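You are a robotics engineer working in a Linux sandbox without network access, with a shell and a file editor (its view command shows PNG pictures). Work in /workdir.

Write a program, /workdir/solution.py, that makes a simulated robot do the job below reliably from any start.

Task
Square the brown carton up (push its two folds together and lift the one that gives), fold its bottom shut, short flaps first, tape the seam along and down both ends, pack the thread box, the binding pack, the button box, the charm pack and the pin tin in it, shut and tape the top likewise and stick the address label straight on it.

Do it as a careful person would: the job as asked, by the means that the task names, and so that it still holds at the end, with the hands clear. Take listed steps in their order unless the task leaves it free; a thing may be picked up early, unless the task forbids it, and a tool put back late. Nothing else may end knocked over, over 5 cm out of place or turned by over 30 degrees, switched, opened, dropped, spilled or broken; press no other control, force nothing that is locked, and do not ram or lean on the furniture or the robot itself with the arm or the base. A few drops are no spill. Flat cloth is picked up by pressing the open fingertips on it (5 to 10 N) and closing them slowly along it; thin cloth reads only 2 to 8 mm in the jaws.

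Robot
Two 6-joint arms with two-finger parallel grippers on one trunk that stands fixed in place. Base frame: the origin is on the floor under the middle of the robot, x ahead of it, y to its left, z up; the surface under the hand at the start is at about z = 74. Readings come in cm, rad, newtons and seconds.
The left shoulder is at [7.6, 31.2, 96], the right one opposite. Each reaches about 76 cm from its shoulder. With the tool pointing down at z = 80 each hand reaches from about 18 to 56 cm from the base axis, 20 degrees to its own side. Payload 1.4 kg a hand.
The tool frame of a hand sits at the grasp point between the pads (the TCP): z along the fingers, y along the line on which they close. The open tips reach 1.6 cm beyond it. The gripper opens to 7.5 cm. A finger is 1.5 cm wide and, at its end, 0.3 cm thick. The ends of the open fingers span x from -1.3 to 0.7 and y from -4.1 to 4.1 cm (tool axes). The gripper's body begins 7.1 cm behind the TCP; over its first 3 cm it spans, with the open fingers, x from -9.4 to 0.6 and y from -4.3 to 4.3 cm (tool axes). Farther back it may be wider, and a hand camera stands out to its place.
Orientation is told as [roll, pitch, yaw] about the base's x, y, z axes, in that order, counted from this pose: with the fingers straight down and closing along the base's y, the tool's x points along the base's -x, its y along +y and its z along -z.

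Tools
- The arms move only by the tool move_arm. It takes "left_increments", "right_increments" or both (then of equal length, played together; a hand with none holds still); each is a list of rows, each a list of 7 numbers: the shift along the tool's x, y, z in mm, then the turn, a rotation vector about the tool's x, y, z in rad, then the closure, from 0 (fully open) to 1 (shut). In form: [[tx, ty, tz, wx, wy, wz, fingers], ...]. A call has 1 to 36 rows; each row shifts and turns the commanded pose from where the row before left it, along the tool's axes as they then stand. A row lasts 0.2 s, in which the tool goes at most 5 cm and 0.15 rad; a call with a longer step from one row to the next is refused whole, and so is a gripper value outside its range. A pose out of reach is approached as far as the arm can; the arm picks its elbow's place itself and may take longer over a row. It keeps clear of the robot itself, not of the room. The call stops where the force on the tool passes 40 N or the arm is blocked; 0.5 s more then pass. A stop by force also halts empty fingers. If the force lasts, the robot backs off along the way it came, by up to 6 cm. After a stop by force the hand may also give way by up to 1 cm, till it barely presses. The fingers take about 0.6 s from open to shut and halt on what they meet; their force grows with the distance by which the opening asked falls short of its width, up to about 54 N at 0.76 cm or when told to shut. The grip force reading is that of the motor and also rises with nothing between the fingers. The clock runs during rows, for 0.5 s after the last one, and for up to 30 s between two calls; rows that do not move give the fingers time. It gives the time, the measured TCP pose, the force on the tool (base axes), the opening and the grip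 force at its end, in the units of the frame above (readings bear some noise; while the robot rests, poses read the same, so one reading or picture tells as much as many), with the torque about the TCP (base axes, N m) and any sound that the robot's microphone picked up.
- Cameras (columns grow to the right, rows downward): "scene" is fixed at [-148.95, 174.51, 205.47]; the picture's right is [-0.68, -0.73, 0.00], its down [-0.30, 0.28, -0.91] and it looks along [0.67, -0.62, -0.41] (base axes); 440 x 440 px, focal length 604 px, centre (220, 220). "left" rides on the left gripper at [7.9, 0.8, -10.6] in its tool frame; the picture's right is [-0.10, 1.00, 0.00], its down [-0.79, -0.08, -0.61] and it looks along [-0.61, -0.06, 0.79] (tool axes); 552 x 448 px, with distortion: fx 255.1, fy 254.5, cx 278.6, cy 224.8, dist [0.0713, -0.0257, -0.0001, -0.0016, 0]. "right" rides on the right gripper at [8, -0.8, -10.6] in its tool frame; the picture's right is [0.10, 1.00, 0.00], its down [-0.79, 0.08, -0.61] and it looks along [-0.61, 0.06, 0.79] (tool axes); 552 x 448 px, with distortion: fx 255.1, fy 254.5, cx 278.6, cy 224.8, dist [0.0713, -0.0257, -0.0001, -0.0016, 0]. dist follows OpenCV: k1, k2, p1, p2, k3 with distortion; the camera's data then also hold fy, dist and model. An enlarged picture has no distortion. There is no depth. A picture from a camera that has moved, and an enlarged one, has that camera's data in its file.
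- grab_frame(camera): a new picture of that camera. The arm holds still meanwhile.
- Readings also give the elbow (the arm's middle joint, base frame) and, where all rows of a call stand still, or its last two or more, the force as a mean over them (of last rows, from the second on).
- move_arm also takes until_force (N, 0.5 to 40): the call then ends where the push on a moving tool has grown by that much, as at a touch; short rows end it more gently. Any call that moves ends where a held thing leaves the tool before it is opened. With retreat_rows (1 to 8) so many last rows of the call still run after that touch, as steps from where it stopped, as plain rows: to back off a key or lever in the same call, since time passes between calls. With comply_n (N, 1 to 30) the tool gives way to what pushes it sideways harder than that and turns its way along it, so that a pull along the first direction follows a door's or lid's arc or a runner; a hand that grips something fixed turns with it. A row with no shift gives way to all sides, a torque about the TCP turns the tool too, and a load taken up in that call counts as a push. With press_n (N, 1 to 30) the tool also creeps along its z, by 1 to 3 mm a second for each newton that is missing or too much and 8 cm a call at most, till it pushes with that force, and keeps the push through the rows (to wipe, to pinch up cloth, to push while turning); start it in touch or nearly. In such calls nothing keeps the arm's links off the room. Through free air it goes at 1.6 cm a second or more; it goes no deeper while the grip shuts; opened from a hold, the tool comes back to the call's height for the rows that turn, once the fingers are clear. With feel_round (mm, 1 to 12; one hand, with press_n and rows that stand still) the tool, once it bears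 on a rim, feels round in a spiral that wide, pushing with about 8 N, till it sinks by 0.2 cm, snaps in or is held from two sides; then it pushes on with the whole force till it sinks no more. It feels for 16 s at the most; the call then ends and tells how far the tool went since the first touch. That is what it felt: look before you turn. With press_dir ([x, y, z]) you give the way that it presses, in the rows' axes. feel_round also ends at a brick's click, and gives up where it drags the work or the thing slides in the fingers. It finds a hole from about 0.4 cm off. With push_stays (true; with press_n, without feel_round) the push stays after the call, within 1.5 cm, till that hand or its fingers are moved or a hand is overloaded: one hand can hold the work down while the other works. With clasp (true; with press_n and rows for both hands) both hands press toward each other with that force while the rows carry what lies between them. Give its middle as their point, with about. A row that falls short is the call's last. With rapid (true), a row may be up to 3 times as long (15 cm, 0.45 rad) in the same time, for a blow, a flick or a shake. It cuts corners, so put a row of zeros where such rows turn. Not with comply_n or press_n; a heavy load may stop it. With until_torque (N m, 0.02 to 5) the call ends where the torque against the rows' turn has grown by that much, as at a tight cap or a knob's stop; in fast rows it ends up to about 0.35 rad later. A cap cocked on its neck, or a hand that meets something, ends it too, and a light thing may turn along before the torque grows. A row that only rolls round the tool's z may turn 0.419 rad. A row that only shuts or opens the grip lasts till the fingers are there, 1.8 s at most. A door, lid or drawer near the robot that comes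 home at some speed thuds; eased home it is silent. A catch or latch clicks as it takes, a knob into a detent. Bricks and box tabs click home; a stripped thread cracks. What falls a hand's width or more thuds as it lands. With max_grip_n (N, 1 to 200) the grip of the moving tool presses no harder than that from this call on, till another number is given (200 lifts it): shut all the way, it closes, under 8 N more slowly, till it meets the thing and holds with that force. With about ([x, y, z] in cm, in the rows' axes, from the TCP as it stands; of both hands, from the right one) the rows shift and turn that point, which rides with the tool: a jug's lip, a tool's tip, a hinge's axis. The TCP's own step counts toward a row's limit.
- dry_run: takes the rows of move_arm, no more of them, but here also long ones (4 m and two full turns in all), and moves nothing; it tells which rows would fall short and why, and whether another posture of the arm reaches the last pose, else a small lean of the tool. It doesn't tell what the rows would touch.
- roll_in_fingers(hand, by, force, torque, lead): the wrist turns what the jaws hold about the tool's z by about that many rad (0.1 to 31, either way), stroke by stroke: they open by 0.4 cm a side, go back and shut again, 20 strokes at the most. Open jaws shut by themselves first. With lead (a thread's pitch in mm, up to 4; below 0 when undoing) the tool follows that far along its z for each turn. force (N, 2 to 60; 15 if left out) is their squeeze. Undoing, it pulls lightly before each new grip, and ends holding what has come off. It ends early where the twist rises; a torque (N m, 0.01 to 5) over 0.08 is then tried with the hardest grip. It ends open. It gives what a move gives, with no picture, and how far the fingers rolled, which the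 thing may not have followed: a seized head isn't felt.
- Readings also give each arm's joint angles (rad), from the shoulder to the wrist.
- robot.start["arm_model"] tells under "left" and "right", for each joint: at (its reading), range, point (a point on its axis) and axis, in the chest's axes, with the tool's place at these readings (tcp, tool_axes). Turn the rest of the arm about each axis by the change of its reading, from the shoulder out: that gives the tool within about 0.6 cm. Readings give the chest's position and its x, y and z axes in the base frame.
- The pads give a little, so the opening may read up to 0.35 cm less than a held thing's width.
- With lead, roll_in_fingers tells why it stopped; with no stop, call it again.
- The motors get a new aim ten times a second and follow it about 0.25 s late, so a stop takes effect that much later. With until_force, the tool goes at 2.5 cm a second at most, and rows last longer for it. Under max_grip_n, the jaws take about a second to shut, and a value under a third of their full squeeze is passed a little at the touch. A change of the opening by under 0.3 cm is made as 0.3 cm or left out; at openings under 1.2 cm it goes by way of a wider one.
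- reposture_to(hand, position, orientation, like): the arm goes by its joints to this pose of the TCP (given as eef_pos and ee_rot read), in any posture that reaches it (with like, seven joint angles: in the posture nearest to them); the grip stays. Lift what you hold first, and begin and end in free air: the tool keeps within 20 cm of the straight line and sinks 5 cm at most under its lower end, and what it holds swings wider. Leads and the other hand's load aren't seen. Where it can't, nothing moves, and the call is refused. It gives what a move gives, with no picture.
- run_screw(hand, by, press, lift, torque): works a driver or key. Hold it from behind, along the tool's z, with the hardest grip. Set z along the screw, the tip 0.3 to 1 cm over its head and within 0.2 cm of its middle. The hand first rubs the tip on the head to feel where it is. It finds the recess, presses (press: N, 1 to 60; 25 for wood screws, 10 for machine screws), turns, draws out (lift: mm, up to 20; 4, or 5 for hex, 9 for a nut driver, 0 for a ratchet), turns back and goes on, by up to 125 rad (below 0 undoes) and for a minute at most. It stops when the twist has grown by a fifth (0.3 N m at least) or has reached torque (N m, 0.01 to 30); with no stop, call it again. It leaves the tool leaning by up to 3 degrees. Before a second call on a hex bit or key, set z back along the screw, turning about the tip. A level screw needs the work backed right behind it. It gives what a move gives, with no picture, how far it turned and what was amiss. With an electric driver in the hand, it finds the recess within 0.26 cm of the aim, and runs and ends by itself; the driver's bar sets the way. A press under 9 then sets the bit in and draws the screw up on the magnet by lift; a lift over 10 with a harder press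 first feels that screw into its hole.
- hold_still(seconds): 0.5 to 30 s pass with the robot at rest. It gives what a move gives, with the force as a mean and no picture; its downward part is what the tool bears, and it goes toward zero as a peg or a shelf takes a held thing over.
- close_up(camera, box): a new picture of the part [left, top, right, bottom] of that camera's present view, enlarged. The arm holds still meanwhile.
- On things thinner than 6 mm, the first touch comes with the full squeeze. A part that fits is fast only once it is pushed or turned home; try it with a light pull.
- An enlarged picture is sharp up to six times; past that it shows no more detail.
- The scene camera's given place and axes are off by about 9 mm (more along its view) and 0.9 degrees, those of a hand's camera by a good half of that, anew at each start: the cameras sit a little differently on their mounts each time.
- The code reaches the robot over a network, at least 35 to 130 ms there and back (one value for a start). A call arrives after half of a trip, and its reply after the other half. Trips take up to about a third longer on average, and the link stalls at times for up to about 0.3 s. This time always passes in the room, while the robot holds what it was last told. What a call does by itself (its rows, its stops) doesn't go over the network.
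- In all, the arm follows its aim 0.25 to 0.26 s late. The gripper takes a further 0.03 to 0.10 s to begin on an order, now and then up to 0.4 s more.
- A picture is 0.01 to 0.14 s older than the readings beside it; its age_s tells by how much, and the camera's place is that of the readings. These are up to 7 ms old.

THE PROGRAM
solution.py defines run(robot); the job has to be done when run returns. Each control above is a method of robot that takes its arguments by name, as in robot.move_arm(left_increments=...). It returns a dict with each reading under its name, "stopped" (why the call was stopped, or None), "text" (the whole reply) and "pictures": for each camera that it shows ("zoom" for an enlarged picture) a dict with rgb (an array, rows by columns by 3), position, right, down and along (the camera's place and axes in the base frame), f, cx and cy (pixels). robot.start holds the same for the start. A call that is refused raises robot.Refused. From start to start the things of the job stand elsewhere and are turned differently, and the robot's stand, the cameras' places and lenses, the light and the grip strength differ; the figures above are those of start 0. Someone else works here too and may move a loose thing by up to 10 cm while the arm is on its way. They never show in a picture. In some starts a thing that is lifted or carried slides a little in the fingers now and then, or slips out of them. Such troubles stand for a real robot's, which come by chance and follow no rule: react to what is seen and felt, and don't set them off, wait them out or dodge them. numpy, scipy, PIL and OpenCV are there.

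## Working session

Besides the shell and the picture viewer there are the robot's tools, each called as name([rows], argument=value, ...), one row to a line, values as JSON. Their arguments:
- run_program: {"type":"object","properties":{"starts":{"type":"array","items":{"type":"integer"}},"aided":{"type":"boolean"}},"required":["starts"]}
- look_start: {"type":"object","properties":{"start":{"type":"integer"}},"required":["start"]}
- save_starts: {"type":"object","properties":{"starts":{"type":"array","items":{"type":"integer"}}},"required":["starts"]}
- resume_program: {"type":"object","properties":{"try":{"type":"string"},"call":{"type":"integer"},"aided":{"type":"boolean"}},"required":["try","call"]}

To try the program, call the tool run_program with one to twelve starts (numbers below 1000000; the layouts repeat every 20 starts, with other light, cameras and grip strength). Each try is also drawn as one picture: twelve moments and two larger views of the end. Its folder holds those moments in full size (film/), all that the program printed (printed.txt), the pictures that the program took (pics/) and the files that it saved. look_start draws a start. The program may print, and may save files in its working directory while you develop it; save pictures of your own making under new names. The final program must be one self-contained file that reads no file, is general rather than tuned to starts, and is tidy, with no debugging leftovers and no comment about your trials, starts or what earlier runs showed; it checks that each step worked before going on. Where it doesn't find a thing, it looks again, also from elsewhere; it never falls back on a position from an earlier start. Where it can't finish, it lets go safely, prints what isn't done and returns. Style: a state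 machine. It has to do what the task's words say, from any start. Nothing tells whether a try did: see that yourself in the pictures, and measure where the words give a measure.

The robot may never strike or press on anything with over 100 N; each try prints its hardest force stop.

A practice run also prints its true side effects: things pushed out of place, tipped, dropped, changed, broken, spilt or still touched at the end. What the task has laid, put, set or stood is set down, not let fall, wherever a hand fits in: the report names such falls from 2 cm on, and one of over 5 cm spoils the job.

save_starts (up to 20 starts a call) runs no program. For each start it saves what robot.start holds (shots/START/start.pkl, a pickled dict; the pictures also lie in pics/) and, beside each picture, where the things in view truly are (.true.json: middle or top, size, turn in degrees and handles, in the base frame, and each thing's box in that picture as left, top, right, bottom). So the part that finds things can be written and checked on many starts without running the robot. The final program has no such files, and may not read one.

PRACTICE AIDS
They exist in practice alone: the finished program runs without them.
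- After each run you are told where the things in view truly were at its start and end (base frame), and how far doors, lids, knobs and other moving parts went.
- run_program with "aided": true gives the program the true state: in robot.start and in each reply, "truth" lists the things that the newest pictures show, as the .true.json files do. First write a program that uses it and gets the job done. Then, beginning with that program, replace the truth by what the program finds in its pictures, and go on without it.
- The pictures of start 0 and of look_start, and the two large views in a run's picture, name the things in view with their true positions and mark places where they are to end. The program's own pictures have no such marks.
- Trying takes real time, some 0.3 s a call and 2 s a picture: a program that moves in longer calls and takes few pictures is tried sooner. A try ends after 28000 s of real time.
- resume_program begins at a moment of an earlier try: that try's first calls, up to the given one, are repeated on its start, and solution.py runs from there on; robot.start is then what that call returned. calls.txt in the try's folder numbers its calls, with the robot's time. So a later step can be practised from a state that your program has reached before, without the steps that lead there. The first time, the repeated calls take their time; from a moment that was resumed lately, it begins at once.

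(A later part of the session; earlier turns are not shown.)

View /workdir/v/a.png

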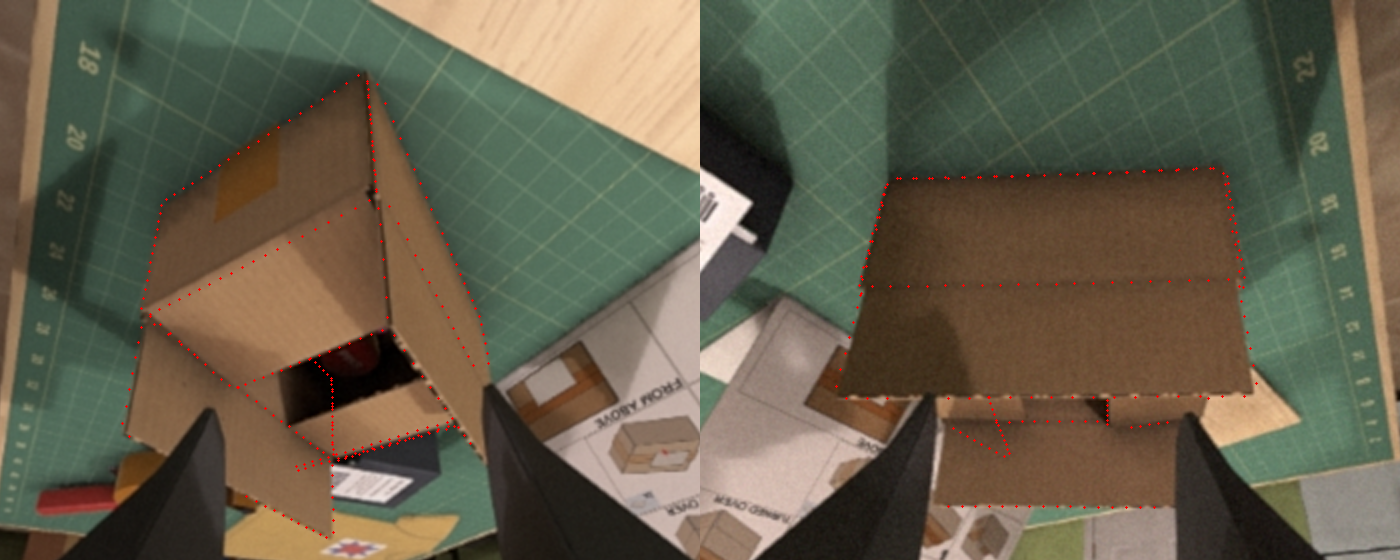

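```bash
cd /workdir && wc -l src/*.py && cat src/90_job.py src/64_pack.py
```

```text
   113 src/10_base.py
   165 src/20_arm.py
    68 src/25_space.py
   291 src/30_view.py
   246 src/40_rig.py
    59 src/50_carton.py
   242 src/55_sight.py
   278 src/60_fold.py
   198 src/62_gun.py
   114 src/64_pack.py
    67 src/66_label.py
   371 src/90_job.py
  2212 total


# ---------------------------------------------------------------- the job

SURVEY = ((33, 28, 96, 0, 0, 0), (38, 16, 92, -45, 5, 10), (46, 22, 93, -70, 15, -10), (45, 36, 89, -10, 5, -20),
          (36, 42, 88, 50, 15, 10), (30, 32, 90, 60, 25, -20), (34, 46, 92, 10, 0, -10), (42, 48, 90, -20, 10, 0),
          (32, 20, 95, 10, 0, -10))  # of the left hand: place, lean
LOOKS = ((0, 0, 0 * X), (8, 30, 0 * X), (8, -30, -8 * X), (10, 0, 12 * Y), (10, 0, -12 * Y))  # farther, swung, shifted
PARTS = ("square the carton", "shut and tape its bottom", "pack it", "shut and tape its top", "stick the label on")
SQUARING, BOTTOM, PACKING, TOP, LABELLING, FINISHED = range(6)
MOST_VISITS = {"inspect": 40, "recover": 12}   # of a state, for one part of the job; 6 for the others


class Job:
    """The state machine. Each state is a method that does one step and returns the next state."""

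    def __init__(self, robot):
        self.rig = Rig(robot)
        self.part = SQUARING
        self.carton = self.gun_home = None
        self.places = {}               # the frame of each thing, as last seen
        self.goods = list(GOODS)       # those still to be packed
        self.stowed = False            # the hand has let go of the first of them in the carton
        self.strips = []               # for each strip on the present seam, whether it sounded whole
        self.surveyed = []
        self.visits = Counter()

    def run(self):
        state = self.survey
        while state is not None:
            key = self.part, len(self.goods), state.__name__
            self.visits[key] += 1
            note("STATE", *key, self.visits[key])
            if self.visits[key] > MOST_VISITS.get(state.__name__, 6):
                return self.give_up()
            try:
                state = state()
            except Trouble as trouble:
                print("Trouble in %s: %s." % (state.__name__, trouble))
                state = self.recover

    def give_up(self):
        """Lets go of what the hands hold, tidies up as far as it can, and tells what is not done."""
        for step in (self.free_hands, self.return_gun, self.rest):
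            try:
                step()
            except Trouble as trouble:
                print("Trouble in %s: %s." % (step.__name__, trouble))
        print("Not done: %s." % "; ".join(PARTS[self.part:] + ("put the gun back",) * self.gun_is_out()))

    # ------------------------------------------------------------ looking

    def look_at(self, arm, point, distance, swing=0.0):
        """A picture from above a point."""
        offset = point - arm.base
        yaw = np.degrees(np.arctan2(offset[1], offset[0])) + swing
        for more, aside, pitch in product((0, 5, 10), (0, 25, -25), (5, 20, 35)):
            tool = tool_at(point, hand_axes(yaw + aside, pitch, 0), (1, 0, distance + more))
            if arm.solve(tool)[1] > 0.12 and self.rig.clearance(arm, tool, JAW) > 1.5:
                self.rig.go({arm: Way(tool, JAW)})
                break
        return self.rig.look(arm)

    def find(self, thing, views, centre=(0, 0), reach=np.inf):
        """Notes where a thing lies, if the views show it."""
        frame = thing.find(views, centre, reach, ground=BOARD_THICKNESS if thing in GOODS else 0.0)
        if frame is not None and thing in GOODS and hidden(frame[:3, 3], frame[None, :3, 3] - 9 * Z,
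                                                           self.rig.things[BOARD.name]).sum() == 0:
            frame = thing.find(views, frame[:3, 3], 2)
        if frame is not None:
            self.put(thing, frame)
        return frame is not None

    def put(self, thing, frame):
        if thing is LABEL and frame[0, 0] < 0:
            frame = frame @ pose(axes=about(Z, 180))
        self.places[thing.name] = frame
        self.rig.things[thing.name] = thing.cover(frame)

    def search(self, thing, arm, distance=15):
        """Looks for a thing where it was, then from higher up and from elsewhere."""
        point, views = self.places[thing.name][:3, 3], []
        for more, swing, shift in LOOKS:
            views.append(self.look_at(arm, point + shift, distance + more, swing))
            if self.find(thing, views[-1:], point, 14) or len(views) > 2 and self.find(thing, views):
                return True
        return False

    def seek(self, thing, arm, distance=15):
        if not self.search(thing, arm, distance):
            raise Trouble("the %s is nowhere to be seen" % thing.name)
        return self.places[thing.name]

    def expect(self, carton):
        self.carton = carton
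        self.rig.things["carton"] = carton.blocks()

    def likely_cartons(self):
        """What a step that went wrong in this part of the job may have left."""
        if self.part <= BOTTOM:
            lying = [Carton(FLAT_PLACE, True, FLAT_SHEAR)] + [Carton(LYING_PLACE, True, shear) for shear in (0, 25, 50)]
            return lying + [Carton(SHORTS_PLACE, False, flaps=flaps) for flaps in (OPEN, FOLDED, SHUT)]
        if self.part == PACKING:
            return [Carton(TAPING_PLACE, False, flaps=SHUT), Carton(LYING_PLACE, True, under=SHUT),
                    Carton(PACKING_PLACE, False, under=SHUT)]
        return [Carton(TAPING_PLACE, False, flaps=flaps, under=SHUT) for flaps in (OPEN, FOLDED, SHUT)]

    def overview(self, arm, height):
        """A waypoint from which a hand's camera sees the carton."""
        tools = [pose((33, self.carton.place[1] + aside * arm.side, TABLE + height + rise), hand_axes(-52 * arm.side, 25, 0))
                 for rise, aside in product((0, 3, 6), (15.5, 20, 25))]
        return Way(max(tools, key=lambda tool: min(self.rig.clearance(arm, tool, JAW, alone=True), 0.5)), JAW)

    def observe(self, height=27):
        """Finds the carton's place and shape, if need be with a second look from higher up; returns the views."""
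        rig, views = self.rig, []
        if self.carton.depth > 10 and not self.carton.lying:
            height = 32
        for rise in (0, 4):
            rig.go({arm: self.overview(arm, height + rise) for arm in rig.arms})
            views += [rig.look(arm) for arm in rig.arms]
            sight = Sight(views, BROWN)
            fits = [fit_carton(sight, self.carton, 12, 32)]
            if fits[0][1] < 0.8:
                fits += [fit_carton(sight, guess, 14, 60) for guess in self.likely_cartons()]
            carton, share = max(fits, key=lambda fit: fit[1])
            if share > 0.7:
                self.expect(carton)
                return views
        raise Trouble("the carton does not look as it should")

    # ------------------------------------------------------------ states that look and decide

    def survey(self):
        """Takes pictures of the whole table, calibrates the arms by the mat's grid, and finds all things."""
        rig, views = self.rig, []
        shift = np.array([0, 0, 1.5]) * (self.visits[SQUARING, len(GOODS), "survey"] - 1)
        for x, y, z, yaw, pitch, roll in SURVEY:
            rig.move({arm: pose((x, y if arm.side > 0 else -8 - y, z) + shift, hand_axes(yaw * arm.side, pitch, roll * arm.side))
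                      for arm in rig.arms}, speed=22, spin=40)
            views += [rig.look(arm) for arm in rig.arms]
        self.surveyed += views
        settled = rig.calibration.settle(self.surveyed)
        for arm in rig.arms:
            arm.goal = arm.now()
        if not settled:
            raise Trouble("the mat's grid does not show clearly")
        carton, share = fit_carton(Sight(views, BROWN), Carton(FLAT_PLACE, True, FLAT_SHEAR), 14, 48)
        if share < 0.7 or not all(self.find(thing, views) for thing in (GUN, LABEL, BOARD)):
            raise Trouble("not all things show")
        if not all(self.find(good, views, self.places[BOARD.name][:3, 3], 19) or self.find(good, views) for good in GOODS):
            raise Trouble("not all goods show")
        self.expect(carton)
        return self.park_gun

    def inspect(self):
        """Looks at the carton and picks the step that it needs next."""
        self.observe()
        carton = self.carton
        if self.part == FINISHED:
            return self.return_gun
        if carton.lying:
            if self.part == SQUARING and carton.shear > 60 and not carton.near(FLAT_PLACE, 1.5, 4):
                return self.align
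            if carton.shear > 12 and self.part <= BOTTOM:
                return self.square
            self.part = max(self.part, BOTTOM)
            return self.stand
        if self.part == PACKING:
            if carton.depth > 10:
                return self.turn_over
            if not carton.near(PACKING_PLACE, 1.3, 5):
                return self.move_carton
            return self.pack if self.goods[0].name in self.rig.things else self.look_in
        if self.part == LABELLING:
            return self.stick_label if carton.near(LABEL_PLACE, 2.5, 8) else self.align
        if not carton.near(self.station(), *((1.1, 2.8) if max(carton.flaps[2:]) < 15 else (1.7, 3.8))):
            return self.move_carton
        if self.shorts_open():
            return self.fold_short
        return self.fold_long if min(carton.flaps[2:]) < 38 else self.tape

    def shorts_open(self):
        return min(self.carton.flaps[:2]) < 79 and max(self.carton.flaps[2:]) < 15

    def station(self):
        """Where the standing carton has to be for its next step."""
        if self.part == PACKING:
            return PACKING_PLACE
        return SHORTS_PLACE if self.part == BOTTOM and self.shorts_open() else TAPING_PLACE

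    def check_tape(self):
        """A strip has to look whole and, unless it lies on another, to have sounded so; else one more is laid."""
        if tape_shows(self.observe(), self.carton) and (self.strips[0] or len(self.strips) > 1):
            self.part, self.strips = self.part + 1, []
        else:
            print("The strip of tape is not whole.")
        return self.inspect

    def look_in(self):
        """A thing that does not show in the carton is looked for outside it, and packed again."""
        good = self.goods[0]
        if not shows_inside(self.rig, good, self.carton):
            if self.search(good, self.rig.left) and not self.carton.holds(self.places[good.name][:3, 3]):
                self.stowed = False
                return self.pack
            if not self.stowed:
                raise Trouble("the %s is nowhere to be seen" % good.name)
        self.rig.things.pop(good.name, None)
        self.goods, self.stowed = self.goods[1:], False
        if self.goods:
            return self.pack
        self.part = TOP
        return self.inspect

    def check_label(self):
        views = self.observe()
        wanted = self.carton.frame @ LABEL_ON_CARTON
        for distance in (None, 14, 20):
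            if distance:
                views = [self.look_at(self.rig.right, wanted[:3, 3], distance)]
            frame = LABEL.find(views, wanted[:3, 3], 6, ground=wanted[2, 3] - LABEL.level)
            if frame is not None:
                askew = wrap(heading(frame) - heading(wanted), 180)
                if abs(askew) > 5:
                    print("Not done well: the label lies %.0f degrees askew." % abs(askew))
                self.part = FINISHED
                return self.return_gun
        raise Trouble("the label is not on the carton")

    # ------------------------------------------------------------ states that handle the carton

    def align(self):
        self.expect(drag(self.rig, self.carton, FLAT_PLACE if self.carton.lying else LABEL_PLACE))
        return self.inspect

    def square(self):
        self.expect(square_up(self.rig, self.carton))
        return self.inspect

    def stand(self):
        self.expect(stand_up(self.rig, self.carton, self.station()))
        return self.inspect

    def move_carton(self):
        self.expect((shift if max(self.carton.flaps[2:]) < 15 else drag)(self.rig, self.carton, self.station()))
        return self.inspect

    def fold_short(self):
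        self.expect(fold_short_flaps(self.rig, self.carton))
        return self.inspect

    def fold_long(self):
        for arm, flap in zip(self.rig.arms, (3, 2)):
            if self.carton.flaps[flap] < 38:
                self.expect(fold_long_flap(self.rig, self.carton, arm))
        return self.inspect

    def turn_over(self):
        self.expect(lay_over(self.rig, self.carton))
        return self.inspect

    # ------------------------------------------------------------ states that handle the other things

    def lay(self, arm, frame):
        thing = arm.holding
        self.rig.set_down(arm, frame)
        self.put(thing, frame)

    def gun_is_out(self):
        return self.gun_home is not None and np.any(np.greater(gap(self.places[GUN.name], self.gun_home), (2, 0.15))).item()

    def carry_gun(self, frame, place):
        grip_gun(self.rig, frame, max((FOREHAND, BACKHAND), key=lambda grip: min(
            gun_room(self.rig, frame, grip), gun_room(self.rig, place, grip), 0.2)))
        self.rig.lift(self.rig.right)
        self.lay(self.rig.right, place)

    def park_gun(self):
        """Lays the gun where the grip for taping reaches it."""
        frame = self.seek(GUN, self.rig.right)
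        if self.gun_home is None:
            self.gun_home = frame
        self.carry_gun(frame, GUN_PARK)
        return self.inspect

    def tape(self):
        rig, shut = self.rig, self.carton.but(flaps=SHUT)
        frame = self.seek(GUN, rig.right)
        if gun_room(rig, frame, BACKHAND) < 0:
            return self.park_gun
        grip_gun(rig, frame, BACKHAND)
        taping = Taping(rig, self.carton)
        rig.lift(rig.right)
        taping.shut_flaps()
        rig.things["carton"] = shut.blocks()
        taping.far_half()
        taping.near_half()
        taping.cut()
        note("whole", taping.whole)
        self.strips.append(taping.whole)
        self.expect(shut)
        rig.go({rig.left: rest_pose(rig.left)})
        self.lay(rig.right, GUN_PARK)
        return self.check_tape

    def pack(self):
        """Looks at the next thing from right above it, till it lies still there, and puts it in the carton."""
        rig, hand, good = self.rig, self.rig.left, self.goods[0]
        rig.go({rig.right: rest_pose(rig.right)})
        view = self.look_at(hand, np.mean([self.places[other.name][:3, 3] for other in self.goods], 0), 24)
        for other in self.goods:
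            self.find(other, [view], self.places[other.name][:3, 3], 12)
        for _ in range(4):
            known = self.places[good.name]
            rig.go({hand: Way(shifted(best_grasp(rig, good, known).tool, 7 * Z), JAW)})
            if not self.find(good, [rig.look(hand)], known[:3, 3], 12):
                self.seek(good, hand)
            elif gap(known, self.places[good.name])[0] < 1.0:
                break
        take_good(rig, good, self.places[good.name])
        put_good(rig, good, self.carton)
        self.stowed = True
        return self.look_in

    def stick_label(self):
        rig, frame = self.rig, self.carton.frame @ LABEL_ON_CARTON
        rig.go({rig.left: rest_pose(rig.left)})
        swing = take_label(rig, self.seek(LABEL, rig.right, 13))
        lay_label(rig, frame, swing)
        press_label(rig, frame)
        return self.check_label

    def return_gun(self):
        """Puts the gun back where it was kept, unless a look shows it there."""
        if self.gun_home is not None:
            frame = self.seek(GUN, self.rig.right)
            if self.gun_is_out():
                self.carry_gun(frame, self.gun_home if gun_room(self.rig, frame, FOREHAND) > 0 else GUN_PARK)
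                return self.return_gun
        return self.rest

    def rest(self):
        self.rig.go({arm: Way(rest_pose(arm), JAW) for arm in self.rig.arms})

    # ------------------------------------------------------------ after trouble

    def free_hands(self):
        """Puts back what a hand carries, and draws both back.

        The right hand goes first, so that a begun strip of tape tears while the left one still holds the carton.
        """
        for arm in self.rig.arms[::-1]:
            if arm.has_lost():
                self.places[arm.holding.name] = flat_pose(*arm.now()[:2, 3], arm.holding.level, 0)
            if arm.has_lost() or arm.holding is None:
                arm.hold(None)
            self.rig.back_off(arm)
            if arm.holding:
                self.lay(arm, self.places[arm.holding.name])

    def recover(self):
        self.free_hands()
        if self.carton is None:
            return self.survey
        self.observe(32)
        return self.inspect


def run(robot):
    Job(robot).run()


# ---------------------------------------------------------------- packing

FLOOR = TABLE + 2 * CARD
RELEASE_ROLL = 14.0
BOARD_THICKNESS = 0.6
BOARD = Thing("order board", {"wood": 1.0, "card": 0.3, "white": 0.7, "yellow": 0.5, "red": 0.5, "pink": 0.5, "blue": 0.5,
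                              "green": 0.5}, [block(np.eye(4), (20, 26, BOARD_THICKNESS))], TABLE + BOARD_THICKNESS / 2, 2)


class Good(Thing):
    """One of the things to pack."""

    def __init__(self, name, colours, size, turns, slot, ahead, pitch, shove=None):
        shape = [block(np.eye(4), size, sides=max(turns, 4))]
        super().__init__(name, {**colours, "white": 0.75}, shape, TABLE + size[2] / 2, turns, size[1])
        self.size = size
        self.slot = slot      # where it is set down: x and y in the carton's frame, and height over its floor
        self.ahead = ahead    # how far from its middle the fingertips take it
        self.pitch = pitch    # the hand's lean, with which it fits between the flaps there
        self.shove = shove    # where its far end is pushed to, to make room

    def grip(self):
        """The tool's pose in its frame."""
        height = 0.45 * (1 + np.sin(np.radians(self.pitch))) - self.size[2] / 2
        return tool_at((self.ahead, 0, height), hand_axes(0, self.pitch, 0), FINGERTIP)

    def spheres(self):
        half = np.array(self.size) / 2 - 1
        return np.array([(*(half * (a, b, -1)), 1) for a in (-1, 0, 1) for b in (-1, 1)])


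GOODS = (Good("thread box", {"blue": 1}, (9.2, 5.0, 3.1), 2, (-0.2, 3.3, 0), 3.6, 16, -2.4),
         Good("binding pack", {"green": 1, "light green": 1}, (9.5, 4.5, 2.0), 2, (0.0, -3.3, 0), 3.8, 16, -2.4),
         Good("button box", {"yellow": 1}, (6.8, 4.2, 2.6), 2, (-7.4, -3.3, 0), -0.9, 34),
         Good("charm pack", {"pink": 1, "red": 0.6, "yellow": 0.5}, (5.6, 5.6, 2.4), 4, (-1.2, -3.0, 2.0), 2.2, 16),
         Good("pin tin", {"red": 1, "pink": 0.8}, (5.4, 5.4, 2.3), 24, (-7.2, 3.1, 0), -0.3, 35))
INSIDE_LOOK = pose((3.4, 1.2, 12), hand_axes(220, 8, -10))   # in the carton's frame
ENTRY = ((22, 40, -5, 0), (18.5, 34, -5.3, 0), (12.5, 28, -6, 0), (10, 27, -5.9, 0), (7.5, 27, -5.5, 0.3))


def best_grasp(rig, good, frame):
    """The waypoint that takes a thing with most room to spare."""
    hand, options = rig.left, []
    for spin, lean in product(np.arange(good.turns) * 360 / good.turns, (0, 8, -8, 16, -16)):
        tool = frame @ pose(axes=about(Z, spin) @ about(X, lean)) @ good.grip()
        tool = shifted(tool, 2.4 * abs(np.sin(np.radians(lean))) * Z)
        reach = min(hand.solve(shifted(tool, rise * Z))[1] for rise in (0, 7))
        for opening in (JAW, good.width + 1.2) if reach > 0.03 else ():
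            room = rig.clearance(hand, shifted(tool, 0.8 * Z), opening, skip=(good.name, BOARD.name), alone=True)
            merit = min(room, 0.8) + 4 * min(reach, 0.25) - 0.03 * abs(lean) - 0.002 * abs(wrap(heading(tool) - 90))
            if room > -0.3:
                options.append((merit + 0.4 * (opening == JAW), Way(tool, opening)))
    if not options:
        raise Trouble("the hand cannot get at the " + good.name)
    return max(options, key=lambda option: option[0])[1]


def take_good(rig, good, frame):
    hand, grasp = rig.left, best_grasp(rig, good, frame)
    rig.go({hand: Way(shifted(grasp.tool, 5 * Z), grasp.opening)})
    rig.move({hand: grasp}, speed=7, rest=1)
    if hand.miss()[2] < -0.7:
        raise Trouble("a finger landed on the " + good.name)
    rig.seize(hand, good, 30)
    hand.hold(good, inverse(frame) @ grasp.tool, carried(inverse(good.grip()), good.spheres()))
    rig.lift(hand)


def put_good(rig, good, carton):
    """Threads the hand in between the flaps, sets the thing down in its slot, and pushes it on if it has to."""
    hand, frame = rig.left, carton.frame
    floor, roll = FLOOR - frame[2, 3], RELEASE_ROLL * np.sign(good.slot[1])

    def inside(height, pitch, along, aside, opening=None):
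        axes = frame[:3, :3] @ about(X, roll * aside) @ hand_axes(180, pitch, 0)
        return touch(frame, (along, aside * good.slot[1], floor + height), axes, opening=opening)

    def behind(height, along, aside=1.0, opening=None):
        pitch = np.interp(along, (-8.2, -7.2, -6.45, -5.2, -3.75), (42, 38, 33, 25, 16))
        return inside(height, pitch, along, aside, opening)

    rise = good.slot[2] + good.size[2] / 2 + good.size[1] / 2 * np.sin(np.radians(RELEASE_ROLL))
    down = frame @ pose((*good.slot[:2], floor + rise), about(X, roll) @ about(Z, 180)) @ good.grip()
    above = shifted(down, (3.6 - good.slot[2]) * Z)
    rig.go({hand: inside(*ENTRY[0])})
    rig.move({hand: [inside(*step) for step in ENTRY[1:]] + [above]}, speed=8, spin=25, rest=1)
    rig.move({hand: down}, speed=5, rest=1)
    note("down", hand.miss(), hand.opening)
    if hand.has_lost():
        raise Trouble("the %s has slipped out" % good.name)
    hand.hold(None)
    rig.grip({hand: good.width + 0.9})
    if good.shove is not None:
        height = good.size[2] - 1.2
        rig.move({hand: [above, behind(height + 2.4, -6, 0.9, 3.5), behind(height + 2.4, -8, 0.9, 2)]}, speed=7)
        rig.move({hand: behind(height, -8)}, speed=5)
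        rig.move({hand: [behind(height, along) for along in (-6, good.shove - 1.4)]}, speed=4, rest=1)
        above = shifted(hand.goal, 2.5 * Z)
    rig.move({hand: [above, inside(*ENTRY[-1])] + [inside(*step, 3.5) for step in ENTRY[-2::-1]]}, speed=10, spin=25)


def shows_inside(rig, good, carton):
    """Looks down into the carton for a thing."""
    hand = rig.left
    rig.go({hand: Way(carton.frame @ INSIDE_LOOK, JAW)})
    view = rig.look(hand)
    level = FLOOR - carton.frame[2, 3] + good.slot[2] + good.size[2]
    points = apply(carton.frame, [(x, y, level) for x in np.arange(-11, 11.1, 0.25) for y in np.arange(-7.5, 7.6, 0.25)])
    votes = Sight([view], dict([*good.colours.items()][:1])).votes(points)[0]
    area = ((votes > 0) & ~hidden(view.eye, points, carton.blocks())).sum() / 16
    note("   inside", good.name, area)
    return area > 2
```

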